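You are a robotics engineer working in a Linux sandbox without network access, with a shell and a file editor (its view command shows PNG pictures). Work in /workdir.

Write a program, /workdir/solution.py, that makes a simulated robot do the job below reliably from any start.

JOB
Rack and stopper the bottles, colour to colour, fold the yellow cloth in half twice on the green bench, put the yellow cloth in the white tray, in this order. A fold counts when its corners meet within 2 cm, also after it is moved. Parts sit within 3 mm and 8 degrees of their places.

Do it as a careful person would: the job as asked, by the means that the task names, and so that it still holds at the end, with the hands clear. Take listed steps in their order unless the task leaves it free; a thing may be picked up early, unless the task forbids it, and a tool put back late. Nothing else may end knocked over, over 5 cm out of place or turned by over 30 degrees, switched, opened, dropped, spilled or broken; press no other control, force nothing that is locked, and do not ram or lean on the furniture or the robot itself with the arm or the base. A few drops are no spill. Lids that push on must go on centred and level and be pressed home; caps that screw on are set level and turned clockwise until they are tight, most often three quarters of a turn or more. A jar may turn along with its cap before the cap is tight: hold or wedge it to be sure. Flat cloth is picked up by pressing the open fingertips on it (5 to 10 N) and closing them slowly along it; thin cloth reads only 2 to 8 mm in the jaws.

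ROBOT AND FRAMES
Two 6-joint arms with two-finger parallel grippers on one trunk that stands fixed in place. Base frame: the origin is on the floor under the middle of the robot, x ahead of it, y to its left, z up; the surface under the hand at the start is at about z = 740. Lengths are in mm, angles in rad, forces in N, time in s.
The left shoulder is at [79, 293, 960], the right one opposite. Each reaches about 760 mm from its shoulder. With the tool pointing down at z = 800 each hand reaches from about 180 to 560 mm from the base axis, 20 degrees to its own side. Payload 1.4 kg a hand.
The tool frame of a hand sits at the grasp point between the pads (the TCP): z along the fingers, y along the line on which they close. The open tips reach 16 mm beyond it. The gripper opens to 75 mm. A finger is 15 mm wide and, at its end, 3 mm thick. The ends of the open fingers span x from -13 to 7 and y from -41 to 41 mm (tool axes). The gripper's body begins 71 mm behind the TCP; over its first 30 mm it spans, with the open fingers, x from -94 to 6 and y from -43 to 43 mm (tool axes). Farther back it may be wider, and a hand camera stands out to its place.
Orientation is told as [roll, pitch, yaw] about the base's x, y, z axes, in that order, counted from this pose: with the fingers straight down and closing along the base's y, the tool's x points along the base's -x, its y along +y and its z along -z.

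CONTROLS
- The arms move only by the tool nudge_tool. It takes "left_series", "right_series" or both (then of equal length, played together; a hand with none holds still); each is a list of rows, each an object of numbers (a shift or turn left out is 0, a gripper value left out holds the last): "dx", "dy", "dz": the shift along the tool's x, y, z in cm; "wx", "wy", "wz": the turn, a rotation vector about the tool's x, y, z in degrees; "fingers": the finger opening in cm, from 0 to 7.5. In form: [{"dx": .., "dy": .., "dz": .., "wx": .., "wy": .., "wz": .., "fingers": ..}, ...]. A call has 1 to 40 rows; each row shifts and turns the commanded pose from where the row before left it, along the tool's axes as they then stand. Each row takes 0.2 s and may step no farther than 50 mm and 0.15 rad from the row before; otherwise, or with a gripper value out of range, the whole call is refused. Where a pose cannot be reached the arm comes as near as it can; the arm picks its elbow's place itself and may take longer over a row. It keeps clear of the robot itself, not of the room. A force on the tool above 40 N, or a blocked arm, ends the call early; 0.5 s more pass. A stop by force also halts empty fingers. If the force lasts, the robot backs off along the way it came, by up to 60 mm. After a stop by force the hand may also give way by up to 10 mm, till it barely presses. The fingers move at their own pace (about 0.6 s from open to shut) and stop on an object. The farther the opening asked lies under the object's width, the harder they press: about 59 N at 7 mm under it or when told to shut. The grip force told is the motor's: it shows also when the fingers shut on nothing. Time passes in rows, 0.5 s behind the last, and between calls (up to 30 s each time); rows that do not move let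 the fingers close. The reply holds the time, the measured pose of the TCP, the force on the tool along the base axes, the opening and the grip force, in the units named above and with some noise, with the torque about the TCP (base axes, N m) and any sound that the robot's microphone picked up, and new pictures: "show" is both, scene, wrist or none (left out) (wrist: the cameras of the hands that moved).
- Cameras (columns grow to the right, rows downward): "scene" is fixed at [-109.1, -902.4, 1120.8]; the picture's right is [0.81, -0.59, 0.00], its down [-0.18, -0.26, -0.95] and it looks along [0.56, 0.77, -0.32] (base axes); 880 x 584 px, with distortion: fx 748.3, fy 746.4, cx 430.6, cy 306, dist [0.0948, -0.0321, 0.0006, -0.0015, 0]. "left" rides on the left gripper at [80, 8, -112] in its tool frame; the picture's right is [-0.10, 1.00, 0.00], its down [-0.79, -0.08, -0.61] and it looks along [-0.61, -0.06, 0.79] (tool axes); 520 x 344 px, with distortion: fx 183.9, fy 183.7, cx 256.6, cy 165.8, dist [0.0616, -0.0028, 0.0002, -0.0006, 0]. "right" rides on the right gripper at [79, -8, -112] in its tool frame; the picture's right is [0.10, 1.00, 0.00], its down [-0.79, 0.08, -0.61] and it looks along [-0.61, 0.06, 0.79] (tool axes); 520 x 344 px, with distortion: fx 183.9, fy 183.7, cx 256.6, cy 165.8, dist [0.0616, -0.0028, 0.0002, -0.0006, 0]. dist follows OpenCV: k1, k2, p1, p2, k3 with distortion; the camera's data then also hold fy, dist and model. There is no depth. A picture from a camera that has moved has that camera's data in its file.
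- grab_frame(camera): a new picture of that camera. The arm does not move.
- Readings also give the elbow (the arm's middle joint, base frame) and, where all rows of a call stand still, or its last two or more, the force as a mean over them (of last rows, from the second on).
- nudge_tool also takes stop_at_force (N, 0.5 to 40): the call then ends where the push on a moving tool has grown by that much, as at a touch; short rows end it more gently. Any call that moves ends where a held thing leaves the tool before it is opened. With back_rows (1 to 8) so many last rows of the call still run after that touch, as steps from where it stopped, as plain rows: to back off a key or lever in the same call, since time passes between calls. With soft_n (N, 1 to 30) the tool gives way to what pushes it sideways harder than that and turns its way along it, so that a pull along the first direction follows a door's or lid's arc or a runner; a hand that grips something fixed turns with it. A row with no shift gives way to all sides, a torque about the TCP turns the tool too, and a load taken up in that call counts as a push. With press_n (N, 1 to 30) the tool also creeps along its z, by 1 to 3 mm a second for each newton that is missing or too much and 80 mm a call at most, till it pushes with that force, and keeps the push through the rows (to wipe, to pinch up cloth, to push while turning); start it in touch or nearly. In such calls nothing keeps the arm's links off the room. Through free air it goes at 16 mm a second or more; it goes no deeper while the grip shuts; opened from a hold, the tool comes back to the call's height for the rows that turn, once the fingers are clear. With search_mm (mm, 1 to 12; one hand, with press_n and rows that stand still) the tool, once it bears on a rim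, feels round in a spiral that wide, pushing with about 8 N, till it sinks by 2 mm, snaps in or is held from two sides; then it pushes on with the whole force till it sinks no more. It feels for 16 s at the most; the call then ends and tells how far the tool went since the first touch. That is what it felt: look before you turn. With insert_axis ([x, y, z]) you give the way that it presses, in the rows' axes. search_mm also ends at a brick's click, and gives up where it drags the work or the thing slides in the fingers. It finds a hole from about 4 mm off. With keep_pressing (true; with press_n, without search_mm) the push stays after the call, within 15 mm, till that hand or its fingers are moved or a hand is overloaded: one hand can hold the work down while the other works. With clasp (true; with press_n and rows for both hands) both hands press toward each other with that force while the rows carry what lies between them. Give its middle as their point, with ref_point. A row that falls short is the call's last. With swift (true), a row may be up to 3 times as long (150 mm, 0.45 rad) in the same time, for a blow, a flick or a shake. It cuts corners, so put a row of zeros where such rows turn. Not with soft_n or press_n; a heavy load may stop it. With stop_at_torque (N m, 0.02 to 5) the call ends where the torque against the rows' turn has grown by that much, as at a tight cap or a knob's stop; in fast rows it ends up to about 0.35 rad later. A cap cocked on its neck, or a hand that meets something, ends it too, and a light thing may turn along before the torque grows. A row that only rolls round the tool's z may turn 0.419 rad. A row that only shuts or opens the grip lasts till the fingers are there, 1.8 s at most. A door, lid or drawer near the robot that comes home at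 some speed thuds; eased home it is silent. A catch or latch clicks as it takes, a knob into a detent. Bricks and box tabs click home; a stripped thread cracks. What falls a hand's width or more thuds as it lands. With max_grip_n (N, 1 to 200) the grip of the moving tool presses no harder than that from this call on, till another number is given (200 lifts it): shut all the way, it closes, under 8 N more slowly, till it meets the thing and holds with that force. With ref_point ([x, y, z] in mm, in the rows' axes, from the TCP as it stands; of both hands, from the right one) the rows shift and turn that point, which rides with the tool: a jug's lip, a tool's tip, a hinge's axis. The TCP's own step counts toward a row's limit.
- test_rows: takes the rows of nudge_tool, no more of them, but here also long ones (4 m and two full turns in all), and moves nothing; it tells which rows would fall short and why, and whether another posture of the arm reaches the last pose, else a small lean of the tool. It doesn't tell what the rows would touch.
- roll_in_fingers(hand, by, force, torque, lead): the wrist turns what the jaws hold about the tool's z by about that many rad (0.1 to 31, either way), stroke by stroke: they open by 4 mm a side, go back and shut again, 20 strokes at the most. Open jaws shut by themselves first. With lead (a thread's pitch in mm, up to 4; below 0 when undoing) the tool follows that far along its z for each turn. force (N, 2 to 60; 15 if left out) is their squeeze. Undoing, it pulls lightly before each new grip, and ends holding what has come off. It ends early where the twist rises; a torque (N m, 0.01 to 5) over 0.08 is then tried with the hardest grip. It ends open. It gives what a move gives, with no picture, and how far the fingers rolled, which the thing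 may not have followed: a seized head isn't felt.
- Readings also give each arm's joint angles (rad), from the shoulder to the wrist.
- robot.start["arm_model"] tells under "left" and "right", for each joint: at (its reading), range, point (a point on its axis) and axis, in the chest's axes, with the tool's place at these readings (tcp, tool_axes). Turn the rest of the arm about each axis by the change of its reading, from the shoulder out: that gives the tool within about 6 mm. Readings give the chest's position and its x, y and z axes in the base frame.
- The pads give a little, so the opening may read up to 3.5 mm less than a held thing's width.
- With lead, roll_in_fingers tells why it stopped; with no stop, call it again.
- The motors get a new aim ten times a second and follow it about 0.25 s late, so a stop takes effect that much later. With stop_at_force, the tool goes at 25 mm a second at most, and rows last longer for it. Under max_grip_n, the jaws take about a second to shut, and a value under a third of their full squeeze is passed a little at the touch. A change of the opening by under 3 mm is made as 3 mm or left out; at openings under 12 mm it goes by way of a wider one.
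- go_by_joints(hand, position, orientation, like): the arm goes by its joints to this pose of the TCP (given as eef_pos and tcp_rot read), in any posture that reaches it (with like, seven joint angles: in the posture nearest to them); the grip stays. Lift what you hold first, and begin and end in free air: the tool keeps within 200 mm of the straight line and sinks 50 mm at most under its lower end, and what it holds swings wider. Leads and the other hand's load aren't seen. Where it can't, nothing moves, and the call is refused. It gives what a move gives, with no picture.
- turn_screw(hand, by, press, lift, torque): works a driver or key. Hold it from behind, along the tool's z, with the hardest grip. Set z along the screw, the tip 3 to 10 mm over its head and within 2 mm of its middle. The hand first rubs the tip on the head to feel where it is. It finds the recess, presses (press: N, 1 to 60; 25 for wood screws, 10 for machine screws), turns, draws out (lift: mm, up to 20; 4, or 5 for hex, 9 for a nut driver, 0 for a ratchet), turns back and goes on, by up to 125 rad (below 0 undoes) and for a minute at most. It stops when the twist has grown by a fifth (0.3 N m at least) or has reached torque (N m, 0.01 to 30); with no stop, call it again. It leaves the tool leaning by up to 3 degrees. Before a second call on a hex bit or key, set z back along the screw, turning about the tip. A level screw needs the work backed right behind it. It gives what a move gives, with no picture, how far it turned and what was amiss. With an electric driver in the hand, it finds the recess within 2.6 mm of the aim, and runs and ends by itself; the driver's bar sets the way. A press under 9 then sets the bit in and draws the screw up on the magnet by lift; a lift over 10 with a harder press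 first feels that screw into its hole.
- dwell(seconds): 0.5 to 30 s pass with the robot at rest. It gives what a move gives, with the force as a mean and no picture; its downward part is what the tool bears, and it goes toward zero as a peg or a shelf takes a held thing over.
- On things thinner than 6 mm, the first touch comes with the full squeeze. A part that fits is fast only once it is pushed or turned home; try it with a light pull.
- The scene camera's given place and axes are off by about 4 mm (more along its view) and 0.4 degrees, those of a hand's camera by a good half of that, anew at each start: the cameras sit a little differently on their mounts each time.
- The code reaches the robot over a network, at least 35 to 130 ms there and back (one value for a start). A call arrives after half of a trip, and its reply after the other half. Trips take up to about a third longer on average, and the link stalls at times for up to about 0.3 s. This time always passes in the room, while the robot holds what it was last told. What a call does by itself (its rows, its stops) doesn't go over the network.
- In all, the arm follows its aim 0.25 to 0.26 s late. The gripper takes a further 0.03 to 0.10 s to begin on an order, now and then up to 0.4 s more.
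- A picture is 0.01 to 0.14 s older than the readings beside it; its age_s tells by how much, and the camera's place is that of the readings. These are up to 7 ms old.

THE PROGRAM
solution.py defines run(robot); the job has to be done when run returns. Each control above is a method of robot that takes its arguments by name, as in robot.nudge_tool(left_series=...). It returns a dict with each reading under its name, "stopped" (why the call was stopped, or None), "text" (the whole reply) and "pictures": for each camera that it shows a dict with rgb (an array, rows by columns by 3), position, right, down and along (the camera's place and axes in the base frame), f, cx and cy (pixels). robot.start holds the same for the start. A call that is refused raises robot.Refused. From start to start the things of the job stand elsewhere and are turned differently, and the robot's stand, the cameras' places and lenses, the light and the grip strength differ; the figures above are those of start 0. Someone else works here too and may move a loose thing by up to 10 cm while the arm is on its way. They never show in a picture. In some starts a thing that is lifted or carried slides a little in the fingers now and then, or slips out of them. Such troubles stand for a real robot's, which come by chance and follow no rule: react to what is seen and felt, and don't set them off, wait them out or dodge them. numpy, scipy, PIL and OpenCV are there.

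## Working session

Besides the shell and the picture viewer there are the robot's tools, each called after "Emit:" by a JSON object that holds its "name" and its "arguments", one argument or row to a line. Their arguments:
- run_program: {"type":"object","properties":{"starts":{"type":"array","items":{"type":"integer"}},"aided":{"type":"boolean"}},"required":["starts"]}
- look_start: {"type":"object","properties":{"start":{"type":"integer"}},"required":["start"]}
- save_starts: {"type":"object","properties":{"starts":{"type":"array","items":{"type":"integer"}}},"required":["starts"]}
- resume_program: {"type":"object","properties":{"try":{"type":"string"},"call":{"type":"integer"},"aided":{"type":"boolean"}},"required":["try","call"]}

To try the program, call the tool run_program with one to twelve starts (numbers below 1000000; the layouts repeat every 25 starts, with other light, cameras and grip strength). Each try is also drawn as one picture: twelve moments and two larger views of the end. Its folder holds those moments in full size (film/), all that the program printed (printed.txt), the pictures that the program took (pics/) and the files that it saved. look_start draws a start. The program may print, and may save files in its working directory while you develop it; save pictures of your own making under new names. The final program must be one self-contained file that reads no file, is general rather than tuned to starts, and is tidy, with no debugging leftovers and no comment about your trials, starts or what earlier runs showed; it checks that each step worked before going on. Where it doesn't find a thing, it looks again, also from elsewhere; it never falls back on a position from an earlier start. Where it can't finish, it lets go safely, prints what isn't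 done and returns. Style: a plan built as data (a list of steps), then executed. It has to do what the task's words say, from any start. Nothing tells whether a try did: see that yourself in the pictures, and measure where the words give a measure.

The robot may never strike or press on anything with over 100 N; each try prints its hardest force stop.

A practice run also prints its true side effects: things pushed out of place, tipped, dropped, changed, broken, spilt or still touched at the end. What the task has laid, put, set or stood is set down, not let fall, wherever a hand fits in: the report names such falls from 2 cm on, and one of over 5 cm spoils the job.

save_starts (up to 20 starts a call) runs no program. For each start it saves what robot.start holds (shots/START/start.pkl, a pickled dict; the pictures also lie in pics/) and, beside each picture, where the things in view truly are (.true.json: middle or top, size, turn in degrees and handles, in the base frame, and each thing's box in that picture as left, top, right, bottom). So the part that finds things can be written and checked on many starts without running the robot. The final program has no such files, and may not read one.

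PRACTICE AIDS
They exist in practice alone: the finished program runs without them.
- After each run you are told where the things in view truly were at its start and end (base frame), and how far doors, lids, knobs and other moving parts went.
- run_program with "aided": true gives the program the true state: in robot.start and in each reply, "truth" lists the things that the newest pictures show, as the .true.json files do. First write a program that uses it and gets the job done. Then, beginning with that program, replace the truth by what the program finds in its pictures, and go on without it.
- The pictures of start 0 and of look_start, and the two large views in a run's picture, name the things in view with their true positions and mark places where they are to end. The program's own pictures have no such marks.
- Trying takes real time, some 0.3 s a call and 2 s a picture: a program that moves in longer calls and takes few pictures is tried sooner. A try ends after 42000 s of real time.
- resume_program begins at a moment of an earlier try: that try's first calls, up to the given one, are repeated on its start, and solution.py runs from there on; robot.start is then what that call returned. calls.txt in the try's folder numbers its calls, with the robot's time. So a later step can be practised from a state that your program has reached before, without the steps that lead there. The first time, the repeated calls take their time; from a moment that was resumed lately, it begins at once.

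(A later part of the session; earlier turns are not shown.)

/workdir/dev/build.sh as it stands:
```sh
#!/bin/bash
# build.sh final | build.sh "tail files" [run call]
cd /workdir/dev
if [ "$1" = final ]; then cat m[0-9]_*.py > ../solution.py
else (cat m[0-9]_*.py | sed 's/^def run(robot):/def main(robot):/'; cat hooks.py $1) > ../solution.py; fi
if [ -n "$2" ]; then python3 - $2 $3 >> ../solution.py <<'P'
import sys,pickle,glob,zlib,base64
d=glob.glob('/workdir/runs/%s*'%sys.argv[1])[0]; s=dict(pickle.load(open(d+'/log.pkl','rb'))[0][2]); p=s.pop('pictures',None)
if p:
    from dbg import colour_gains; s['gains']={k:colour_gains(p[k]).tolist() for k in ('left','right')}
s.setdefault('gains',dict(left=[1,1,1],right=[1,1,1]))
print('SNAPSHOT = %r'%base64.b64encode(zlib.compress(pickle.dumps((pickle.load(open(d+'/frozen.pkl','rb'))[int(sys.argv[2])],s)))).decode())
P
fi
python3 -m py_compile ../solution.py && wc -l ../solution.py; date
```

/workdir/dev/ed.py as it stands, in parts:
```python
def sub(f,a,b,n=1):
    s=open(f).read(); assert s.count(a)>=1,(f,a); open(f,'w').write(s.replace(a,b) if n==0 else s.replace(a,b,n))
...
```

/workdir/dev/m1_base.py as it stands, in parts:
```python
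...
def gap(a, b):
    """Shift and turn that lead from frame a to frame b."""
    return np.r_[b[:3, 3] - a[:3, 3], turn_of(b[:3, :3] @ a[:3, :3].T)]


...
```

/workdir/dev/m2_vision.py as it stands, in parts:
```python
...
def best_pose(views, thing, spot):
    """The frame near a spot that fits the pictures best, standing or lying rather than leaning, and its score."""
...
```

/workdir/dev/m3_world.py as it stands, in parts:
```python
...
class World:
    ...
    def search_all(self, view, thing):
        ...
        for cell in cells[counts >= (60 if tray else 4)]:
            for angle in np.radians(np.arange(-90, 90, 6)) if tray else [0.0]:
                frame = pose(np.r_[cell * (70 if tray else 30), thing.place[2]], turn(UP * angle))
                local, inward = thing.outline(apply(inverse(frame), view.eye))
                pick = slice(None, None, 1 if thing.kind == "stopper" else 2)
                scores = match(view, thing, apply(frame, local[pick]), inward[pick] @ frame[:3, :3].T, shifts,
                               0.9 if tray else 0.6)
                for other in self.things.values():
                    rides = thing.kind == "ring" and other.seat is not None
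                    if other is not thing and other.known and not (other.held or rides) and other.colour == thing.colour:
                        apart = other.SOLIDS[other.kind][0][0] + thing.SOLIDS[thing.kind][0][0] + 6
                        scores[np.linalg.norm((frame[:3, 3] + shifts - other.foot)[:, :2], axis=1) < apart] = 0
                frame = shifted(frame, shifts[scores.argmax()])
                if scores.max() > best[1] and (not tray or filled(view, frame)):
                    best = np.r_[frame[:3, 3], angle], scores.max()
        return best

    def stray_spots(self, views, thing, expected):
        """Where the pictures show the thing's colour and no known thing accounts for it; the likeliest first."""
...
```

```bash
cd /workdir/dev; cat m5_bottles.py m7_plan.py
```

```text
# ---------------------------------------------------------------- bottles and stoppers

CAMERA_PLACE, CAMERA_RADIUS = np.array([80.0, 0.0, -112.0]), 24.0
PAD = np.array([0.0, 0.0, 9.0])
SEATS = {"bottle": "ring", "stopper": "bottle"}
STATIONS = [(400, 260), (460, 200), (460, 340), (390, 400), (390, 120), (470, 130), (310, 200), (430, 30), (310, 390)]
FLATTEST, OPEN_BENCH = 48, 380.0


class Handling(NamedTuple):
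    """How a kind of part is held, carried and seated; heights are those over its foot, or of its foot."""
    grasp_height: float
    width: float
    squeeze: float
    carry_height: float
    depth: float
    pushes: tuple
    wobble: float


HANDLING = {"bottle": Handling(29.0, 2 * BOTTLE_RADIUS, 30, BENCH + 64, RING_TOP - RING_FLOOR, (5,), 12),
            "stopper": Handling(25.0, 2 * HEAD_RADIUS, 55, BENCH + 112, HEAD_LOW, (20, 28), 0)}


def look_from(cell, x, y):
    arm = cell.left
    cell.rise(arm, BENCH + 170)
    cell.move(arm, pose([x, y, BENCH + 185], aim(22, arm.heading_to([x, y]))), fingers=None if arm.load else 75)
    return cell.look(arm)


def survey(cell, wanted):
    """Look over the bench from one place after another until the wanted things are found standing."""
    for thing in wanted:
        thing.sightings, thing.fallen, thing.lean = 0, False, np.eye(3)
    for _ in range(2):
        for station in STATIONS:
            look_from(cell, *station)
            if all(thing.sightings >= 2 for thing in wanted):
                return
        missing = [thing for thing in wanted if not thing.sightings]
        if not missing:
            return
        for thing in missing:
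            thing.known = False
    for thing in missing:
        thing.fallen = thing.kind in HANDLING
    raise Trouble("cannot find the " + ", ".join(thing.name for thing in missing))


def look_round(cell, spot):
    """Close views of a spot from three sides."""
    arm, views = cell.left, []
    heading = arm.heading_to(spot)
    for back, left, swing in ((5, -55, 30), (60, 0, 0), (5, 55, -30)):
        place = np.r_[spot - back * toward(heading) + left * toward(heading + 90), BENCH + 150]
        place[0] = max(place[0], 310)
        tilt = arm.least_tilt(lambda tilt: [pose(place, aim(tilt, heading + swing))])
        cell.move(arm, pose(place, aim(tilt, heading + swing)))
        views.append(cell.look(arm))
    return views


def hunt(cell, thing):
    """Find a thing that has fallen, however it lies."""
    world, found = cell.world, [(None, 0.4)]
    last, was_seen_there = apply(thing.frame, UP * thing.LEVEL[thing.kind])[:2], thing.known
    world.unseat(thing)

    def spots():
        if was_seen_there:
            yield last
        yield from islice(world.stray_spots([look_from(cell, *station) for station in STATIONS], thing, last), 4)
        yield last

    for spot in spots():
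        with suppress(Trouble):
            views = look_round(cell, spot)
            found += [best_pose(views, thing, seed) for seed in [spot, *islice(world.stray_spots(views, thing, spot), 1)]]
        frame, score = max(found, key=lambda each: each[1])
        if score > 0.62:
            break
    if frame is None:
        thing.fallen, thing.place[2] = False, BENCH + TRAY_FLOOR
        raise Trouble(f"cannot find the fallen {thing.name}")
    world.lay(thing, frame, 4)


def parts(world):
    return [thing for thing in world.things.values() if thing.kind != "tray"]


def find_parts(cell):
    cell.park(cell.left, cell.right)
    survey(cell, parts(cell.world))


def clearance(world, tool, width, spared):
    """How far the hand stays from the other things, and all but its fingers from the bench and the trays on it."""
    balls = [(CAMERA_PLACE, CAMERA_RADIUS), ((45, 0, -112), 12), ((10, 0, -100), 12)]
    balls += [((-82, y, -83), 17) for y in (-31, 0, 31)]
    least = min(z - radius - BENCH - 14 * (x + radius > OPEN_BENCH)
                for (x, _, z), radius in ((apply(tool, centre), radius) for centre, radius in balls))
    for side in (-1, 1):
        balls += [((0, side * (width / 2 + 2), 10), 6), ((-8, side * (width / 2 + 4), -12), 12),
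                  ((-8, side * (width / 2 + 10), -42), 15), ((-35, side * (width / 2 + 5), -45), 15)]
    centres, radii = apply(tool, [ball[0] for ball in balls]), np.array([ball[1] for ball in balls])
    for thing in world.things.values():
        if thing.known and not thing.held and thing not in spared:
            x, y, z = apply(inverse(thing.frame), centres).T
            for radius, top in thing.SOLIDS[thing.kind]:
                across, beyond = np.hypot(x, y) - radius, np.maximum(z - top, -z)
                least = min(least, np.min(np.hypot(np.maximum(across, 0), np.maximum(beyond, 0)) - radii))
    return least


def tool_on(thing, axes, opening):
    """The tool's pose with these axes and the pads round the thing, raised if the tips would meet its support."""
    tool = pose(apply(thing.frame, UP * HANDLING[thing.kind].grasp_height) - axes @ PAD, axes)
    tips = apply(tool, list(product((-8, 6), (-opening / 2, opening / 2), [16])))
    return shifted(tool, UP * max(0, thing.underside(thing.frame) - tips[:, 2].min()))


def holds(arm, thing):
    """Tool axes to take the thing, each with a cost: steep ones are good, and such as can stand it up."""
    if not thing.fallen:
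        for swing, tilt in product((0, -15, 15, -30, 30, -45, 45, -60, 60), range(5, 50, 5)):
            yield tilt + 0.2 * abs(swing), aim(tilt, arm.heading_to(thing.foot) + swing)
        return
    flattest = FLATTEST if thing.foot[0] < OPEN_BENCH + 10 else 28
    for heading, slant in product(range(0, 360, 10), range(-150, 151, 4)):
        axes = thing.frame[:3, :3] @ aim(slant, heading)
        tilt, roll = np.degrees([np.arccos(np.clip(-axes[2, 2], -1, 1)), np.arcsin(axes[2, 1])])
        upright = abs(slant) <= FLATTEST + HANDLING[thing.kind].wobble - 2
        if tilt <= flattest:
            yield (tilt ** 2 + roll ** 2 + (slant if upright else 100) ** 2) / 100, axes


def hovering(thing, hold):
    """The tool's pose over a hold from which the camera sees the thing."""
    return shifted(hold, 25 * unit(hold[:3, 0] * [1, 1, 0]) + UP * (max(BENCH + 140, thing.foot[2] + 90) - hold[2, 3]))


def best_hold(cell, arm, thing, opening):
    """Tool axes to take a thing: in reach, clear of the rest and unlike those that failed."""
    choices = []
    for cost, axes in holds(arm, thing):
        tool = tool_on(thing, axes, opening)
        free = clearance(cell.world, tool, opening, [thing, thing.seat])
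        cost += sum(30 for failed in thing.failed_holds if np.linalg.norm(gap(tool, failed) * [1, 1, 1, 60, 60, 60]) < 20)
        choices.append((cost + 3 * max(0, 14 - free) + 100 * thing.fallen * (free < 1), tool))
    for _, tool in sorted(choices, key=lambda choice: choice[0]):
        if min(arm.room(tool), arm.room(shifted(tool, UP * 75)), arm.room(hovering(thing, tool)) + 4) > 12:
            return tool[:3, :3]
    raise Trouble(f"the {thing.name} is out of reach")


def home_in(cell, arm, goal_for, point, tolerance, landings=10, step=9.0):
    """Land on a goal and look, aiming off by the last miss each time; yields whenever the point is close."""
    aimed, misses = shifted(goal_for(), UP * 2), 0
    for landing in range(landings):
        posture = arm.joints_for(aimed)[0]
        force = cell.land(arm, aimed, step)
        cell.look(arm)
        miss = apply(goal_for(), point) - apply(arm.pose, point)
        offset = apply(arm.truly(posture), point) + (0.6 if landing else 0.8) * miss - apply(goal_for(), point)
        if offset[2] < -15 or miss[2] < -6 and force > 9:
            raise Trouble("something is in the hand's way")
        if np.linalg.norm(miss * [1, 1, 0.4]) < tolerance * (1 + 0.12 * misses):
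            misses = 0
            yield
        else:
            misses += 1
        aimed = shifted(goal_for(), offset)


def fits(arm, thing):
    """Whether the fingers' opening is that of a good hold on the thing."""
    return -4 < arm.width - HANDLING[thing.kind].width < 0.8


def get_over(cell, thing, opening):
    """Bring the open fingers over the thing, wherever it has got to; returns the tool's axes."""
    arm = cell.left
    for _ in range(5):
        axes, aimed = best_hold(cell, arm, thing, opening), thing.foot
        hold = tool_on(thing, axes, opening)
        thing.failed_holds.append(hold)
        cell.rise(arm, hovering(thing, hold)[2, 3])
        cell.move(arm, hovering(thing, hold), fingers=opening)
        cell.look(arm)
        if not (thing.seen or thing.fallen):
            survey(cell, [thing])
            continue
        if np.linalg.norm(thing.foot - aimed) < 8:
            aimed = thing.foot
            cell.move(arm, shifted(tool_on(thing, axes, opening), UP * (55 if thing.kind == "bottle" else 35)), step=20)
            cell.look(arm)
            if thing.fallen or thing.seen and np.linalg.norm(thing.foot - aimed) < 4:
                return axes
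        if thing.seen:
            thing.failed_holds.pop()
    raise Trouble(f"cannot get over the {thing.name}")


def take(cell, thing):
    """Take a bottle or stopper between the pads; over a fallen one the fingers are first lined up."""
    arm, handling = cell.left, HANDLING[thing.kind]
    opening, rises = (handling.width + 16, [handling.width / 2, -2]) if thing.fallen else (handling.width + 22, [0])
    axes, aimed = get_over(cell, thing, opening), thing.foot

    def goal():
        if np.linalg.norm(thing.foot - aimed) > 9:
            raise Trouble(f"the {thing.name} has moved")
        return shifted(tool_on(thing, axes, opening), UP * rises[0])

    for _ in home_in(cell, arm, goal, PAD, 2.5 if thing.fallen else 1.7, step=4.5 if thing.fallen else 9):
        if len(rises) > 1:
            rises.pop(0)
        elif thing.seen or thing.fallen:
            break
    else:
        raise Trouble(f"cannot set the fingers round the {thing.name}")
    cell.grip([arm], 0, rows=5, max_grip_n=handling.squeeze)
    if not fits(arm, thing) or thing.fallen and arm.width < handling.width - 2.5:
        thing.fallen = thing.seat is None
        raise Trouble(f"the fingers read {arm.width:.0f} mm on the {thing.name}")
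    frame = inverse(arm.pose) @ thing.frame
    frame[1, 3] -= apply(frame, UP * handling.grasp_height)[1]
    arm.load, thing.held, thing.failed_holds = Load(thing, frame), True, []
    cell.look(arm)


def slant_of(load):
    """By how many degrees the fingers lean when the held thing is upright."""
    return np.degrees(np.arctan2(-load.frame[0, 2], -load.frame[2, 2]))


def upright_at(arm, foot, heading):
    """The tool's pose that puts the held thing upright with its foot here."""
    if not fits(arm, arm.load.thing):
        raise Trouble(f"the {arm.load.thing.name} slipped")
    axes = aim(slant_of(arm.load), heading)
    axes = turn(np.cross(axes @ arm.load.frame[:3, 2], UP)) @ axes
    return pose(foot - axes @ arm.load.frame[:3, 3], axes)


def held_foot(arm):
    return apply(arm.pose, arm.load.frame[:3, 3])


def mouth_of(seat):
    return seat.foot + UP * (RING_TOP if seat.kind == "ring" else BOTTLE_TOP)


def carry_to(cell, seat):
    """Lift the held thing and bring it over its seat, wherever that has got to."""
    arm = cell.left
    height = HANDLING[arm.load.thing.kind].carry_height
    cell.move(arm, shifted(arm.pose, UP * 16), step=6)
    cell.rise(arm, arm.pose[2, 3] + height - held_foot(arm)[2], step=20)
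    for _ in range(4):
        aimed = np.r_[seat.foot[:2], height]
        over = upright_at(arm, aimed, arm.heading_to(aimed))
        side = np.clip((held_foot(arm) - aimed) * [1, 0, 0], -55, 55)
        cell.move(arm, shifted(over, side), over, step=22)
        cell.look(arm)
        if not (seat.seen or seat.seat and seat.seat.seen):
            survey(cell, [seat])
        elif np.linalg.norm((seat.foot - aimed)[:2]) < 10:
            return
    raise Trouble(f"cannot get over the {seat.name}")


def lower_into(cell, seat):
    """Line the held thing up by sight and lower it; where it meets the rim, feel farther or nearer."""
    arm, load = cell.left, cell.left.load
    heading, offsets = arm.heading_to(seat.foot), [0, 0, 1.5, -1.5, 0, 3, -3, 4.5, -4.5]

    def goal():
        return upright_at(arm, mouth_of(seat) + np.r_[offsets[0] * toward(heading), 3], heading)

    def sunk():
        return mouth_of(seat)[2] - held_foot(arm)[2]

    for _ in home_in(cell, arm, goal, load.frame[:3, 3], 0.9, 26):
        cell.move(arm, shifted(arm.pose, UP * (sunk() - 11)), step=3, free=False)
        if load.thing.kind == "stopper":
            cell.push([arm], 11)
        cell.look(arm)
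        if sunk() > 3 and fits(arm, load.thing):
            return
        # The camera tells distance poorly; the rim's height tells it better.
        sight = unit(apply(load.frame, UP * load.thing.LEVEL[load.thing.kind]) - CAMERA_PLACE)
        load.frame[:3, 3] += sight * np.clip(0.7 * sunk() / min(arm.pose[2, :3] @ sight, -0.4), -2.5, 2.5)
        cell.push([arm], 0)
        cell.move(arm, shifted(arm.pose, UP * 8), step=4)
        offsets.append(offsets.pop(0))
    raise Trouble(f"the {load.thing.name} does not go in")


def release(cell):
    """Open the fingers and draw them clear of the thing."""
    arm, thing = cell.left, cell.left.load.thing
    if arm.push:
        cell.push([arm], 0)
    cell.steady(arm)
    cell.grip([arm], HANDLING[thing.kind].width + 16, rows=3)
    arm.load, thing.held = None, False
    cell.move(arm, shifted(arm.pose, UP * 10), step=5)
    cell.look(arm)
    cell.rise(arm, BENCH + 150, step=20)


def press_home(cell, seat, extra=0):
    """Push the held thing to the bottom of its seat and let it go."""
    arm, thing = cell.left, cell.left.load.thing
    handling = HANDLING[thing.kind]
    home = mouth_of(seat) - UP * handling.depth
    if thing.kind == "bottle":
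        cell.move(arm, shifted(arm.pose, UP * (home[2] - 3 - held_foot(arm)[2])), step=4, free=False)
    for force in handling.pushes:
        cell.push([arm], force + extra)
    short = max(held_foot(arm)[2] - home[2], 0)
    if thing.kind == "bottle" and short > 6:
        raise Trouble(f"the {thing.name} sticks in its ring")
    thing.seat, seat.guest = seat, thing
    cell.world.put(thing, home + UP * (thing.kind == "stopper") * short, 1.0, 2.0 if thing.kind == "stopper" else 0.3)
    release(cell)


def standing_out(thing):
    """How far a seated thing stands over the bottom of its seat."""
    return thing.foot[2] - mouth_of(thing.seat)[2] + HANDLING[thing.kind].depth


def fit(cell, name):
    """Put a bottle in the ring, or a stopper in the bottle, of its colour."""
    thing = cell.world[name]
    seat = cell.world[f"{thing.colour} {SEATS[thing.kind]}"]
    if thing.fallen and thing.seat is None:
        stand_up(cell, thing)
    if not (thing.known and seat.known):
        survey(cell, [thing, seat])
    if thing.seat is None:
        take(cell, thing)
        carry_to(cell, seat)
        lower_into(cell, seat)
        press_home(cell, seat)
    if thing.kind == "stopper" and standing_out(thing) > 2.2:
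        take(cell, thing)
        press_home(cell, seat, extra=3)


def check_fit(cell, name):
    """The thing must be seen standing in its seat."""
    arm, thing = cell.left, cell.world[name]
    if thing.seat is None:
        raise Trouble(f"the {thing.name} is not in its place yet")
    for back, aside in ((0, 0), (20, -25), (0, 25)):
        if not thing.seen:
            spot = np.r_[thing.foot[:2] + [-back, aside], BENCH + 160]
            cell.move(arm, pose(spot, aim(15, arm.heading_to(spot))), fingers=75)
            cell.look(arm)
    if not thing.seen or np.linalg.norm((thing.foot - thing.seat.foot)[:2]) > 6:
        cell.world.unseat(thing)
        raise Trouble(f"the {thing.name} is not in its place")
    if standing_out(thing) > 4:
        raise Trouble(f"the {thing.name} is not pressed home")


def resting_place(cell):
    """The tool's pose that rests the held thing on the bench before the rack: upright, or else lying crosswise."""
    arm, load, choices = cell.left, cell.left.load, []
    thing, slant = load.thing, slant_of(load)
    righted = np.clip(slant, -FLATTEST, FLATTEST)
    tilts = [righted] if abs(slant - righted) <= HANDLING[thing.kind].wobble else [slant - 90 * np.sign(slant)]
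    others = [other.foot[:2] for other in parts(cell.world) if other.known and other is not thing]
    for aside, tilt, swing in product((0, 70, -70, 170), tilts, range(-110, 111, 10)):
        spot = np.array([OPEN_BENCH - 35, cell.world["blue ring"].foot[1] + aside])
        tool = pose(np.r_[spot, BENCH], aim(tilt, arm.heading_to(spot) + swing))
        tool = shifted(tool, UP * (BENCH - thing.underside(tool @ load.frame)))
        away = tool[:2, :3] @ load.frame[:3, 2] @ toward(arm.heading_to(spot))
        free = min(clearance(cell.world, tool, 75, []), np.linalg.norm(others - spot, axis=1).min() - 75)
        choices.append((100 * abs(away + 0.25) + 0.1 * abs(abs(swing) - 50) + 0.1 * abs(aside) + 3 * max(0, 14 - free), tool))
    for _, tool in sorted(choices, key=lambda choice: choice[0]):
        if all(arm.room(goal) > 10 for goal in [tool, *line(arm.pose, shifted(tool, UP * 140), rows=5)[1:]]):
            return tool
    raise Trouble(f"cannot set the {thing.name} down")


def set_down(cell):
    """Put the held thing on the bench in front of the rack."""
    arm, load = cell.left, cell.left.load
    cell.move(arm, shifted(arm.pose, UP * 16), step=6)
    cell.rise(arm, BENCH + 170, step=15)
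    rest = resting_place(cell)
    cell.move(arm, shifted(rest, UP * 140), shifted(rest, UP * 15), step=18)
    cell.move(arm, shifted(rest, -2 * UP), step=4, free=False)
    cell.push([arm], 3)
    cell.world.lay(load.thing, shifted(arm.pose @ load.frame, UP * (rest[2, 3] - arm.pose[2, 3])), 4)
    release(cell)


def stand_up(cell, thing):
    """Find a fallen thing and stand it on the bench; one that lies the wrong way round is first laid anew."""
    for _ in range(4):
        hunt(cell, thing)
        if thing.fallen:
            take(cell, thing)
            set_down(cell)
        if not thing.fallen:
            return
    raise Trouble(f"the {thing.name} does not stand")


# ---------------------------------------------------------------- the job

class Step(NamedTuple):
    name: str
    act: Callable
    check: Callable
    about: tuple = ()
    tries: int = 4


def check_parts_found(cell):
    if not all(thing.known for thing in parts(cell.world)):
        raise Trouble("not all parts were found")


PLAN = [
    Step("find the rack, the bottles and the stoppers", find_parts, check_parts_found, tries=2),
    *[Step(f"rack the {colour} bottle", fit, check_fit, (f"{colour} bottle",), 6) for colour in COLOURS],
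    *[Step(f"stopper the {colour} bottle", fit, check_fit, (f"{colour} stopper",), 6) for colour in COLOURS],
    Step("find the cloth and the tray", find_cloth_and_tray, check_flat, tries=2),
    Step("fold the cloth in half", fold_lengthwise, check_halved),
    Step("fold the cloth in half again", fold_across, check_quartered),
    Step("put the cloth in the white tray", lay_in_tray, check_in_tray),
]


def let_go(cell):
    """Set down what the fingers hold, open them and lift the hands clear."""
    for arm in cell.arms.values():
        if arm.push:
            cell.push([arm], 0)
    arm = cell.left
    if arm.load and fits(arm, arm.load.thing):
        set_down(cell)
    if arm.load:
        thing = arm.load.thing
        thing.place[:2] = held_foot(arm)[:2]
        arm.load, thing.held = None, False
        cell.world.unseat(thing)
    for arm in cell.arms.values():
        if arm.pose[2, 3] < BENCH + 165:
            if arm.width < 52:
                cell.grip([arm], arm.width + 20)
            cell.rise(arm, BENCH + 170, step=15)


def attempt(cell, action, step):
    """Run a step's action or its check; after trouble, say so and let go. True if there was none."""
    try:
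        action(cell, *step.about)
        return True
    except Trouble as trouble:
        print(f"Trying to {step.name}: {trouble}.")
    for _ in range(3):
        with suppress(Trouble):
            let_go(cell)
            break
    return False


def carry_out(cell, step):
    """Do a step until its check finds it done; True if it is."""
    for _ in range(step.tries):
        attempt(cell, step.act, step)
        if attempt(cell, step.check, step):
            return True
    return False


def run(robot):
    cell, left_to_do = Cell(robot), list(PLAN)
    while left_to_do and carry_out(cell, left_to_do[0]):
        left_to_do.pop(0)
    with suppress(Trouble):
        cell.park(cell.left, cell.right)
    print("Not done: " + "; ".join(step.name for step in left_to_do) + "." if left_to_do else "The job is done.")
```

```bash
cd /workdir/dev; cat m6_cloth.py; cat d2.py d.sh s.sh
```

```text
# ---------------------------------------------------------------- the cloth

TIP = np.array([5.0, 0.0, 16.0])
SINGLE_PINCH, DOUBLE_PINCH, SCOOP_OPENING = 42.0, 54.0, 36.0
TWO_LAYERS = 2.6
SIDE_INSET, HEM_INSET = 20.0, 39.0
PINCH_TILT, HANG_TILT, HANG_YAW, HANG_ROLL, SCOOP_TILT, SCOOP_ROLL = 10, 25, 13, 12, 15, 48
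EVERYTHING = ("ring", "bottle", "stopper", "tray", "corner")


def tip_at(point, height, tilt, heading, roll=0.0, tip=TIP):
    """The tool's pose with its fingertips over a point, this high over the bench."""
    axes = aim(tilt, heading, roll)
    return pose(np.r_[point[:2], BENCH + height] - axes @ tip, axes)


def tip_of(arm):
    return apply(arm.pose, TIP)


def cloth_size(world):
    """The cloth's depth away from the robot and its width."""
    near_right, far_right, far_left, near_left = world.cloth
    return np.linalg.norm([far_right + far_left - near_right - near_left,
                           near_left + far_left - near_right - far_right], axis=1) / 2


def cloth_heading(world):
    near_right, far_right, far_left, near_left = world.cloth
    return bearing(near_left + far_left - near_right - far_right) - 90


def find_tray(cell):
    """Find the white tray and look at it from several sides, which also tells how the right arm is off."""
    arm, tray = cell.right, cell.world["white tray"]
    cell.rise(arm, BENCH + 170)
    for y in (-380, -260, -480, -140):
        cell.move(arm, pose([400, y, BENCH + 210], aim(12, 0)), fingers=75)
        tray.known = False
        cell.look(arm, ["corner"])
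        cell.look(arm, ["tray"])
        if tray.seen:
            break
    else:
        raise Trouble("cannot find the white tray")
    for back, left, height, tilt, heading in ((110, -50, 150, 5, 40), (50, 70, 170, 20, -40), (120, 100, 190, 15, 15)):
        goal = pose(tray.foot + [-back, left, height], aim(tilt, heading))
        if arm.room(goal) > 8:
            cell.move(arm, goal)
            cell.look(arm, ["tray", "corner"])


def find_cloth(cell, arm, looks=1, corners=4):
    """Look at the cloth from one place after another until so many corners, the right ones first, were seen."""
    world, wanted = cell.world, cell.world.corners[:corners]
    for corner in world.corners:
        corner.sightings = 0
    cell.rise(arm, BENCH + 170)
    for ahead, aside in ((20, 0.3), (-10, 0), (50, 0.15), (-40, 0.45), (80, 0), (20, -0.15), (-70, 0.2), (20, 0.6)):
        x, y = world.cloth_edge
        spot = np.array([max(x + ahead, 255), y + aside * (arm.base[1] - y), BENCH + 190])
        goal = pose(spot, aim(20, 0, -np.clip((arm.base[1] - spot[1]) / 25, -15, 15)))
        if arm.room(goal) > 8:
            cell.move(arm, goal, fingers=12)
            rim = cell.look(arm, EVERYTHING).cloth_rim()[0]
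            if len(rim):
                world.cloth_rim = rim[:, :2]
                world.cloth_edge = rim[:, 0].min(), (rim[:, 1].min() + rim[:, 1].max()) / 2
            if all(corner.sightings >= looks for corner in wanted):
                return
    if not all(corner.sightings for corner in wanted):
        raise Trouble("cannot find the corners of the cloth")


def find_cloth_and_tray(cell):
    world = cell.world
    world.forget_cloth()
    world.cloth_edge = world.cloth_edge or tuple(world["blue ring"].foot[:2] - [70, 320])
    cell.park(cell.right)
    find_cloth(cell, cell.left)
    cell.park(cell.left)
    find_tray(cell)
    cell.park(cell.right)


def cloth_is(world, shares, tolerance):
    """Whether the cloth's depth and width are these shares of what they were when it lay open."""
    return np.all(np.abs(cloth_size(world) - world.flat_size * shares) < tolerance)


def check_flat(cell):
    """The cloth must lie open, as a rectangle."""
    world = cell.world
    if not (world.cloth_known and world["white tray"].sightings > 1):
        raise Trouble("the cloth or the tray was not found")
    near_right, far_right, far_left, near_left = world.cloth
    world.flat_size = cloth_size(world)
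    if np.linalg.norm(near_right + far_left - far_right - near_left) > 25 or world.flat_size.min() < 150:
        raise Trouble("the cloth does not lie open")


def check_halved(cell):
    find_cloth(cell, cell.right)
    if not cloth_is(cell.world, (0.5, 1), (14, 25)):
        raise Trouble("the cloth does not lie folded in half")


def check_quartered(cell):
    """The cloth must reach as far along the second crease, and away from it, as a quarter does."""
    world = cell.world
    find_cloth(cell, cell.right, looks=2, corners=2)
    heading = bearing(world.cloth[1] - world.cloth[0])
    size = np.array([np.linalg.norm(world.cloth[1] - world.cloth[0]),
                     np.percentile((world.cloth_rim - world.cloth[0]) @ toward(heading + 90), 85)])
    if np.any(np.abs(size - world.flat_size / 2) > 35):
        raise Trouble("the cloth does not lie folded in four")


def check_in_tray(cell):
    """All that is seen of the cloth must lie within the tray's rim."""
    arm, tray = cell.right, cell.world["white tray"]
    cell.rise(arm, BENCH + 170)
    spot = tray.foot + [-90, 20, 190]
    cell.move(arm, pose(spot, aim(15, 0)), fingers=12)
    rim = cell.look(arm, ["tray"]).cloth_rim(BENCH + TRAY_FLOOR + 5)[0]
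    inside = np.all(np.abs(apply(inverse(tray.frame), rim)[:, :2]) < TRAY_HALF, axis=1)
    if len(rim) < 100 or inside.mean() < 0.98:
        raise Trouble("the cloth does not lie within the tray")


def press_on(cell, spots, tilts, opening, force):
    """Set the open fingertips on the cloth and press; spots() tells each hand's point and heading."""
    world, arms = cell.world, list(tilts)
    drift = {arm: np.zeros(2) for arm in arms}

    def goals(height, roll=0):
        return {arm: tip_at(point - drift[arm], height, tilts[arm], heading, -roll * np.sin(np.radians(heading)))
                for arm, (point, heading) in spots().items() if arm in arms}

    for height, roll in ((130, 15), (70, 5), (30, 0)):
        cell.move_both(goals(height, roll), fingers=opening)
        cell.look_both(arms, EVERYTHING)
        if not world.cloth_known:
            raise Trouble("the cloth has moved")
    for attempt in range(8):
        cell.move_both(goals(10), step=10)
        cell.move_both(goals(1), step=4, free=False)
        cell.push(arms, force)
        for arm in arms:
            world.touch(arm, TIP, BENCH + 1.5, 1.5)
        cell.look_both(arms, ["corner"])
        misses = {arm: tip_of(arm)[:2] - point for arm, (point, _) in spots().items()}
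        arms = [arm for arm in arms if abs(misses[arm] @ arm.pose[:2, 1]) > 1.8 + 0.2 * attempt
                or np.linalg.norm(misses[arm]) > 7]
        if not arms:
            return cell.push(list(tilts), force)
        for arm in arms:
            drift[arm] += 0.6 * misses[arm]
        cell.push(arms, 0)
        cell.move_both({arm: shifted(arm.pose, UP * 25) for arm in arms}, step=10)
    raise Trouble("cannot set the fingers on the middle of the cloth")


def shut_on_cloth(cell, arms):
    """Shut the fingers; they must end with cloth between them."""
    for _ in range(3):
        with suppress(Trouble):
            cell.grip(arms, 0, rows=3, max_grip_n=200)
            break
    if not all(1.2 < arm.width < 9 for arm in arms):
        raise Trouble("the fingers did not get hold of the cloth")


def expect_cloth(cell, shares, tolerance):
    """Look for the cloth if it was handled since; it must lie as the step needs it."""
    if not cell.world.cloth_known:
        find_cloth(cell, cell.right)
    if not cloth_is(cell.world, shares, tolerance):
        raise Trouble("the cloth lies rumpled")


def fold_lengthwise(cell):
    """With both hands, lift the cloth by its middle line and lay it down with the crease toward the robot."""
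    world, left, right = cell.world, cell.left, cell.right

    def spots():
        near_right, far_right, far_left, near_left = world.cloth
        heading = cloth_heading(world)
        inward = SIDE_INSET * toward(heading + 90)
        return {left: ((near_left + far_left) / 2 - inward, heading - 90),
                right: ((near_right + far_right) / 2 + inward, heading + 90)}

    def course(arm, point, heading, tilt):
        side = 1 if arm is left else -1
        y = world.cloth[:, 1].mean() + side * span / 2
        return [tip_at(point, 30, tilt, heading), tip_at(point, 100, tilt, heading, 12 * side)] + [
            tip_at((x, y), height, tilt, -90 * side, roll * side) for x, height, roll in
            ((505, 160, 20), (505, 160, 20), (490, 132, 20), (440, 122, 20), (380, 90, 15), (290, 10, 0))]

    expect_cloth(cell, (1, 1), (45, 25))
    cell.park(left, right)
    span = cloth_size(world)[1] - 2 * SIDE_INSET
    tilts = {arm: arm.least_tilt(lambda tilt: course(arm, *spot, tilt)) for arm, spot in spots().items()}
    press_on(cell, spots, tilts, SINGLE_PINCH, 6)
    headings = {arm: heading for arm, (_, heading) in spots().items()}
    span = np.linalg.norm(tip_of(left) - tip_of(right))
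    courses = {arm: course(arm, tip_of(arm), headings[arm], tilts[arm]) for arm in tilts}
    world.forget_cloth()
    shut_on_cloth(cell, tilts)
    cell.push(tilts, 0)
    for station in zip(*courses.values()):
        cell.trace([dict(zip(courses, station))])
    cell.grip(tilts, 24)
    world.forget_cloth((5, 3, 3, 5))
    world.cloth_edge = tuple((tip_of(left) + tip_of(right))[:2] / 2)
    cell.move_both({arm: shifted(arm.pose, UP * 100) for arm in tilts}, step=12)
    cell.look_both(tilts, ["corner"])
    cell.park(left, right)


def fold_across(cell):
    """With the right hand, lift the doubled cloth by its middle and lay it down with the crease to the right."""
    world, arm = cell.world, cell.right

    def spots():
        heading = cloth_heading(world)
        return {arm: (world.cloth[1:3].mean(0) - HEM_INSET * toward(heading) + 2 * toward(heading + 90), heading)}

    cell.move(cell.left, pose([230, 480, BENCH + 200], aim(10, 30)))
    expect_cloth(cell, (0.5, 1), (20, 60))
    press_on(cell, spots, {arm: PINCH_TILT}, DOUBLE_PINCH, 7)
    raise_ridge(cell, arm)
    lay_across(cell, arm)


def raise_ridge(cell, arm):
    """Draw both layers up into a ridge; the fingers then only rest on the bench."""
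    with suppress(Trouble):
        cell.grip([arm], 24, rows=1, max_grip_n=200)
    cell.push([arm], 1)


def lay_across(cell, arm):
    world, heading = cell.world, cloth_heading(cell.world)
    world.forget_cloth((5, 3, 3, 5))
    shut_on_cloth(cell, [arm])
    if arm.width < TWO_LAYERS:
        with suppress(Trouble):
            cell.grip([arm], SINGLE_PINCH)
        raise Trouble("the fingers got hold of the upper layer only")
    cell.push([arm], 0)
    point = tip_of(arm)[:2]

    def hanging(left, height, yaw=-HANG_YAW):
        """The hand leans as the cloth wants to hang, so that no pleat forms, and rolls no more than it must."""
        poses = [tip_at(point + [0, left], height, HANG_TILT, yaw, roll) for roll in range(HANG_ROLL, 45, 3)]
        return next((goal for goal in poses if arm.room(goal) > 15), poses[-1])

    lift = [tip_at(point, 30, PINCH_TILT, heading), tip_at(point + [0, 20], 120, HANG_TILT, heading, 10),
            hanging(70, 198), hanging(160, 198), hanging(155, 188)]
    # The hanging ends skim the bench, the stiff first crease last, until they all trail; then the hand comes down.
    lay = [hanging(70, 160), hanging(-45, 118, HANG_YAW), tip_at(point - [0, 140], 12, PINCH_TILT, 4, 32)]
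    for stations in (lift, lay):
        cell.trace([{arm: station} for station in stations], step=9)
    cell.grip([arm], 24)
    world.forget_cloth((12, 9, 5, 7))
    world.cloth_edge = tuple(tip_of(arm)[:2] + [-75, 80])
    cell.rise(arm, BENCH + 125, step=12)


def scoop(cell, arm, foot, heading):
    """Slide the lower finger under the raised crease and shut the upper one on it."""
    def lower_tip(width):
        return TIP - [0, width / 2 + 3, 0]

    def at(back, height, width=SCOOP_OPENING):
        return tip_at(foot - back * toward(heading + 90), height, SCOOP_TILT, heading, SCOOP_ROLL, lower_tip(width))

    cell.move(arm, at(24, 50), fingers=SCOOP_OPENING)
    cell.move(arm, at(24, 8), step=10)
    cell.move(arm, at(24, 0), step=4, free=False)
    cell.push([arm], 3)
    cell.world.touch(arm, lower_tip(SCOOP_OPENING), BENCH, 0.5)
    cell.push([arm], 0)
    cell.move(arm, at(24, 8), step=4)
    cell.move(arm, at(17, 4), at(0, 2.7), step=4, free=False)
    widths = [*np.linspace(SCOOP_OPENING, 12, 8)[1:], 6, 0]
    postures, leads = arm.plan([at(0, 4 - 2 * width / SCOOP_OPENING, width) for width in widths for _ in range(2)])
    rows, arm.lead = arm.rows_to(postures, leads), leads[-1]
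    for row, width in zip(rows[::2], widths):
        row["fingers"] = width / 10
    cell.world.forget_cloth((12, 9, 5, 7))
    with suppress(Trouble):
        cell.send({arm: rows}, max_grip_n=200)
    shut_on_cloth(cell, [arm])


def lay_in_tray(cell):
    """Take the folded cloth by its crease and draw it over the rim into the tray."""
    world, arm, tray = cell.world, cell.right, cell.world["white tray"]
    if not all(corner.known for corner in world.corners[:2]):
        check_quartered(cell)
    near_right, far_right = world.cloth[:2]
    heading = bearing(far_right - near_right)
    foot = (near_right + far_right) / 2 + 8 * toward(heading + 90)
    along = (np.degrees(tray.place[3]) + 45) % 90 - 45

    def station(ahead, left, height, roll):
        point = tray.foot[:2] + ahead * toward(along) + left * toward(along + 90)
        tilt = arm.least_tilt(lambda tilt: [tip_at(point, height, tilt, along, roll)])
        return tip_at(point, height, max(tilt, SCOOP_TILT), along, roll)

    # The cloth never hangs free, which would let its inner layers sag; it trails into line with the tray.
    course = [tip_at(foot, 30, SCOOP_TILT, heading, SCOOP_ROLL), station(-30, 175, 52, 42), station(15, 135, 72, 35),
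              station(15, -10, 58, 30), station(5, -75, 22, 25)]
    scoop(cell, arm, foot, heading)
    for goal in course:
        cell.trace([{arm: goal}], step=10)
    cell.grip([arm], 26)
    world.forget_cloth((13, 13, 8, 8))
    cell.rise(arm, BENCH + 100, step=12)
def drop(cell, seat, share):
    """practice: let the held thing fall on its way"""
    arm = cell.left; thing = arm.load.thing
    height = HANDLING[thing.kind].carry_height
    cell.move(arm, shifted(arm.pose, UP * 16), step=6)
    if share < 0:
        cell.rise(arm, arm.pose[2, 3] + height + share * 40 - held_foot(arm)[2], step=20)
        cell.grip([arm], arm.width + 12)
    else:
        cell.rise(arm, arm.pose[2, 3] + height - held_foot(arm)[2], step=20)
        aimed = np.r_[seat.foot[:2], height]
        over = upright_at(arm, aimed, arm.heading_to(aimed))
        side = np.clip((held_foot(arm) - aimed) * [1, 0, 0], -55, 55)
        path = line(arm.pose, shifted(over, side), 22); path += line(path[-1], over, 22)
        k = int(share * len(path)); path = path[:k + 4]
        postures, leads = arm.plan(path); rows = arm.rows_to(postures, leads); rows[min(k, len(rows) - 1)]['fingers'] = (arm.width + 12) / 10
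        with suppress(Trouble): cell.send({arm: rows})
    arm.width = 5.0
    raise Trouble('practice drop')
_carry_to0 = carry_to; DROP = {}
def carry_to(cell, seat):
    share = DROP.pop(cell.left.load.thing.name, None)
    if share is not None: drop(cell, seat, share)
    _carry_to0(cell, seat)
def main(robot):
    cell = Cell(robot); find_parts(cell)
    rng = np.random.default_rng(int(abs(robot.start['pictures']['scene']['position'][0]) * 10))
    k = int(rng.integers(2)); kind = ' stopper' if rng.uniform() < 0.3 else ' bottle'
    DROP[COLOURS[k] + kind] = rng.uniform(0.15, 0.95); print('RESULT drop', DROP)
    go_on(cell, 1 + k, 2 + k)
    if kind == ' stopper': go_on(cell, 4 + k, 5 + k)
#!/bin/bash
for r in "$@"; do for d in /workdir/runs/${r}*; do echo "-- $(basename $d)"
grep -E "^Trying|Error|^Not done|FAILED|RESULT (drop|hunt|rest|released)|^TROUBLE" $d/printed.txt | grep -v -E "not in its place yet|practice drop" | sed 's/RESULT //; s/np.float64//g; s/\([0-9]\.[0-9][0-9]\)[0-9]*/\1/g; s/  */ /g' | cut -c1-${W:-150} | head -${N:-14}; done; done
#!/bin/bash
# short summary of runs
for r in "$@"; do for d in /workdir/runs/${r}*; do echo "-- $(basename $d) landings $(grep -c 'RESULT miss' $d/printed.txt) descents $(grep -c 'RESULT sunk' $d/printed.txt) out $(grep 'released.*stopper' $d/printed.txt | sed -E 's/.*(True|False) \[[^]]* ([0-9.]+) *\].*/\2/' | tr '\n' ' ') $(grep 'real time' $d/printed.txt)"
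grep -E "^Trying|Error|^Not done|FAILED|MOVED|RESULT (${G:-half|pinch 2|quarter|scoop|end})" $d/printed.txt | sed 's/RESULT //; s/np.float64//g; s/\([0-9]\.[0-9]\)[0-9]*/\1/g; s/  */ /g' | cut -c1-${W:-150} | head -${N:-22}; done; done
```

```bash
cd /workdir/dev; awk 'length > 120 {print FILENAME": "FNR": "length}' m[0-9]_*.py; cat hooks.py | head -150; cat ed.py
```

```text
m3_world.py: 164: 121
m5_bottles.py: 81: 122
m5_bottles.py: 152: 122
m5_bottles.py: 387: 126


# ---- development only
import pickle, time, copy, sys, traceback, json
np.set_printoptions(suppress=True, linewidth=220, precision=1)
LOG = []; T0 = time.time()
def _caller():
    f = sys._getframe(2); names = []
    while f and len(names) < 5:
        n = f.f_code.co_name
        if n not in ('send', 'glide', '_send', '<listcomp>', 'run', 'main', '_observe') and not n.startswith('_'): names.append('%s:%d' % (n, f.f_lineno) if names else n)
        if n == 'run': break
        f = f.f_back
    return '<'.join(names[:3])
PAR = globals().get('PAR', {}); TRUE = {}; VERBOSE = [True]
def truth_list(r):
    t = r.get('truth') or []
    if isinstance(t, dict): t = [x for v in t.values() for x in (v if isinstance(v, list) else [v])]
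    return [x for x in t if isinstance(x, dict) and 'name' in x]
def true_corners():
    t = TRUE['cloth']; return np.array(t['own_corners'], float)
def spread():
    if 'cloth' not in TRUE: return ''
    C = true_corners(); return 'at %s rel %s FAR %.0f' % (C[3].astype(int), str((C - C[3])[:3].astype(int).tolist()).replace(' ', ''), max(np.linalg.norm(a - b) for a in C for b in C))
def rel(arm, thing=None):
    thing = thing or (arm.load and arm.load.thing)
    if not thing or 'bottle rack' not in TRUE: return ''
    t = TRUE.get(thing.colour + (' density bottle' if thing.kind == 'bottle' else ' stopper'))
    if t is None: return ''
    if thing.kind == 'bottle':
        r = TRUE['bottle rack']; a = np.radians(r['yaw'] + 90); k = ['black', 'blue', 'red'].index(thing.colour) - 1
        to = np.array(r['centre']) + turn([0, 0, a]) @ [5, 72 * k, 13]
    else: to = np.array(TRUE[thing.colour + ' density bottle']['centre']) + [0, 0, 39]
    return 'TRUE %s tilt %s' % (to - np.r_[t['centre'][:2], t['foot_top_z'][0]], t.get('tilt'))
def snap(cell, *arms):
    cell.send({arm: [{}] for arm in arms}, show='both'); freeze(cell)
_send0 = Cell.send
NCALL = [0]
def _send(self, rows, **o):
    NCALL[0] += 1
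    failed = None
    try: _send0(self, rows, **o)
    except Trouble as t: failed = t; print('TROUBLE', str(t)[:150])
    r = self.reply
    s = '#%d %.0fs %s' % (NCALL[0], r['time'], _caller())
    for a in rows:
        z = a.pose[:3, 2]
        s += ' %s%s t%.0f w%.1f F%s' % (a.side[0].upper(), a.pose[:3, 3], np.degrees(np.arccos(-z[2])), a.width, a.force.round())
        if a.load: s += ' foot%s' % held_foot(a)
    if r['stopped']: s += ' STOPPED ' + str(r['stopped'])
    extra = [l for l in r['text'].split('\n') if not l.startswith(('left_', 'right_', 'time', 'chest', 'left joints', 'right joints'))]
    print(s, ' | '.join(extra)[:300])
    for t in truth_list(r):
        old = TRUE.get(t['name']); TRUE[t['name']] = t
        if old and 'centre' in t and t['name'] != 'yellow cloth' and not any(a.load and a.load.thing.name == t['name'].replace('density ', '') for a in self.arms.values()):
            if np.linalg.norm(np.subtract(t['centre'], old['centre'])) > 2.5: print('   MOVED', t['name'], old['centre'], t['centre'], t.get('yaw'), t.get('tilt'))
    for t in truth_list(r):
        if t['name'] == 'yellow cloth':
            TRUE['cloth'] = t
            key = 'own_corners'
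            line_ = '   CLOTH %s %s' % (np.array(t[key]).round().astype(int).tolist(), {k: v for k, v in t.items() if k not in (key, 'name', 'box', 'boxes', 'seen in')} if VERBOSE[0] else '')
            if line_ != TRUE.get('last'): print(line_[:600])
            TRUE['last'] = line_; VERBOSE[0] = False; break
    LOG.append(('send', NCALL[0], {k: v for k, v in r.items() if k != 'pictures'}, {a.side: (a.pose, a.command) for a in self.arms.values()}, r.get('pictures', {}) if o.get('show') == 'both' else {}))
    freeze(self)
    if failed: raise failed
Cell.send = _send
_observe0 = World.observe
def _all(o): return dict(o.things, **{c.name: c for c in o.corners})
def _plain(o):
    return dict(extra=(o.cloth_edge, o.flat_size, o.cloth_rim), state=o.state.copy(), cover=o.cover.copy(), mounted=[a.side for a in o.mounted], last={a.side: v for a, v in o.last.items()},
        things={n: {k: (v.name if isinstance(v, Thing) else copy.deepcopy(v)) for k, v in vars(t).items() if k != 'place'} for n, t in _all(o).items()},
        arms={s: dict(q=a.q, read=a.read, width=a.width, load=a.load and (a.load.thing.name, a.load.frame.copy(), a.load.cover.copy())) for s, a in o.arms.items()})
def _observe(self, arm, picture, *a, **k):
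    LOG.append(('look', NCALL[0], arm.side, picture, _plain(self), a))
    before = arm.pose; v = _observe0(self, arm, picture, *a, **k); g = gap(before, arm.pose)
    print('   seen', ''.join('X' if t.seen else '.' for t in self.things.values()), ' '.join(('%s%s' % ('*' * c.seen, (c.foot - [0, 0, BENCH]).round().astype(int))) if c.known else '-' for c in self.corners) if a and 'corner' in a[0] else '', 'corr', g[:3], np.degrees(g[3:]),
          ('load %s%s %s ax %s' % (arm.load.seen, ' SLID' * arm.load.slid, arm.load.frame[:3, 3], np.degrees((arm.pose @ arm.load.frame)[:2, 2]))) if arm.load else '')
    return v
World.observe = _observe
FROZEN = {}
def freeze(cell):
    d = _plain(cell.world)
    d['armvars'] = {s: copy.deepcopy({k: v for k, v in vars(a).items() if k not in ('error', 'load')}) for s, a in cell.arms.items()}
    d['true'] = dict(TRUE); d['n'] = NCALL[0]
    FROZEN[NCALL[0]] = d
def thaw(robot):
    import base64, zlib
    p, start = pickle.loads(zlib.decompress(base64.b64decode(SNAPSHOT)))
    class R0: pass
    g = start.pop("gains"); start["pictures"] = g; f = colour_gains; globals()["colour_gains"] = lambda p: np.array(p)
    r0 = R0(); r0.start = start; cell = Cell(r0); globals()["colour_gains"] = f; cell.robot = robot; cell.reply = robot.start; W = cell.world; arms = cell.arms
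    W.cloth_edge, W.flat_size, W.cloth_rim = (*p['extra'], None)[:3]
    W.state[:] = p['state']; W.cover = p['cover'].copy(); W.mounted = {arms[s] for s in p['mounted']}; W.last = {arms[s]: v for s, v in p['last'].items()}
    for n, d in p['things'].items():
        for k, v in d.items(): setattr(_all(W)[n], k, W[v] if k in ('seat', 'guest') and v else v)
    for s, a in arms.items():
        vars(a).update(p['armvars'][s]); d = p['arms'][s]
        if d['load']: a.load = Load(W[d['load'][0]], d['load'][1].copy()); a.load.cover = d['load'][2].copy()
    TRUE.update(p['true']); NCALL[0] = p['n']; start['gains'] = start.pop('pictures'); LOG[0] = ('start', 0, start)
    return cell
for _name in ('glide', 'grip', 'look_both'):
    def _wrap(f):
        def _g(self, *a, **k):
            freeze(self); r = f(self, *a, **k); freeze(self); return r
        return _g
    setattr(Cell, _name, _wrap(getattr(Cell, _name)))
def _after(name, say):
    f = globals()[name]
    def _g(cell, *a, **k):
        try: return f(cell, *a, **k)
        finally:
            try: say(cell, *a)
            except Exception as e: print('hook', name, repr(e)[:60])
    globals()[name] = _g
    PLAN[:] = [s._replace(check=_g) if s.check is f else s for s in PLAN]
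_after('check_halved', lambda c: print('RESULT half', cloth_size(c.world), cloth_heading(c.world), spread()))
_after('check_quartered', lambda c: print('RESULT quarter', [0], bearing(c.world.cloth[1] - c.world.cloth[0]), spread()))
_after('check_in_tray', lambda c: print('RESULT end', spread()))
_after('scoop', lambda c, *a: print('RESULT scoop', c.right.width, spread()))
_best0 = best_pose
def best_pose(views, thing, spot):
    F, s = _best0(views, thing, spot); t = TRUE.get(thing.name.replace(' bottle', ' density bottle'))
    print('RESULT hunt %s seed %s score %.2f tilt %.0f dir %.0f mid %s' % (thing.name, spot.round(), s, np.degrees(np.arccos(F[2, 2])), bearing(F[:3, 2]), apply(F, [0, 0, thing.SOLIDS[thing.kind][1][1] / 2]).round()), t and (t['centre'], t['tilt']))
    return F, s
_rest0 = resting_place
def resting_place(cell):
    T = _rest0(cell); F = T @ cell.left.load.frame
    print('RESULT rest slant %.0f lean %.0f dir %.0f at %s' % (slant_of(cell.left.load), np.degrees(np.arccos(F[2, 2])), bearing(F[:3, 2]), F[:3, 3].round())); return T
_after('check_fit', lambda c, n: c.world[n].seat and print('RESULT released', n, c.world[n].seen, c.world[n].foot - c.world[n].seat.foot, rel(c.left, c.world[n])))
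_ridge0 = raise_ridge
def raise_ridge(cell, arm):
    if 'cloth' in TRUE: TRUE['flat'] = true_corners(); print('RESULT inset', (TRUE['flat'][:, :2] - tip_of(arm)[:2]).round().tolist())
    z = tip_of(arm); _ridge0(cell, arm)
    if 'cloth' in TRUE: print('RESULT stage', arm.width, tip_of(arm) - z, (true_corners() - TRUE['flat'])[:, :2].round().astype(int).tolist())
_shut0 = shut_on_cloth
def shut_on_cloth(cell, arms):
    second = sys._getframe(1).f_code.co_name == 'lay_across' and 'cloth' in TRUE
    if second: t0 = TRUE.get('flat', true_corners())
    _shut0(cell, arms)
    if second: print('RESULT pinch 2 [[0]]', cell.right.width, 10, 'true', (true_corners() - t0)[:, :2].round().astype(int).tolist())
    else: print('RESULT shut', [a.width for a in arms])
_carry0 = carry_out
def carry_out(cell, step):
    print('=====', step.name); return _carry0(cell, step)
def go_on(cell, first, last=None):
    for step in PLAN[first:last]:
        if not carry_out(cell, step): print('FAILED'); return
def run(robot):
    LOG.append(('start', 0, robot.start))
def sub(f,a,b,n=1):
    s=open(f).read(); assert s.count(a)>=1,(f,a); open(f,'w').write(s.replace(a,b) if n==0 else s.replace(a,b,n))
def between(f,a,b,new):
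    s=open(f).read(); i=s.index(a); j=s.index(b,i+1) if b else len(s); open(f,'w').write(s[:i]+new+s[j:])
```

```bash
cd /workdir/dev; python3 - <<'E'
from ed import *
sub('m3_world.py','''                    rides = thing.kind == "ring" and other.seat is not None
                    if other is not thing and other.known and not (other.held or rides) and other.colour == thing.colour:
''','''                    aloft = other.held or thing.kind == "ring" and other.seat is not None
                    if other is not thing and other.known and not aloft and other.colour == thing.colour:
''')
sub('m5_bottles.py','''            found += [best_pose(views, thing, seed) for seed in [spot, *islice(world.stray_spots(views, thing, spot), 1)]]
''','''            seeds = [spot, *islice(world.stray_spots(views, thing, spot), 1)]
            found += [best_pose(views, thing, seed) for seed in seeds]
''')
sub('m5_bottles.py','''        cost += sum(30 for failed in thing.failed_holds if np.linalg.norm(gap(tool, failed) * [1, 1, 1, 60, 60, 60]) < 20)
''','''        cost += 30 * sum(np.linalg.norm(gap(tool, old) * [1, 1, 1, 60, 60, 60]) < 20 for old in thing.failed_holds)
''')
sub('m5_bottles.py','''        choices.append((100 * abs(away + 0.25) + 0.1 * abs(abs(swing) - 50) + 0.1 * abs(aside) + 3 * max(0, 14 - free), tool))
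''','''        cost = 100 * abs(away + 0.25) + 0.1 * abs(abs(swing) - 50) + 0.1 * abs(aside)
        choices.append((cost + 3 * max(0, 14 - free), tool))
''')
s=open('d2.py').read()
s=s.replace("k = int(rng.integers(2)); kind = ' stopper' if rng.uniform() < 0.3 else ' bottle'","k = int(rng.choice([0, 1, 2, 2, 2])); kind = ' stopper' if rng.uniform() < 0.25 else ' bottle'")
open('d3.py','w').write(s)
E
awk 'length > 120 {print FILENAME": "FNR": "length}' m[0-9]_*.py; ./build.sh d3.py
```

```text
2116 ../solution.py
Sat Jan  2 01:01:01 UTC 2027
```

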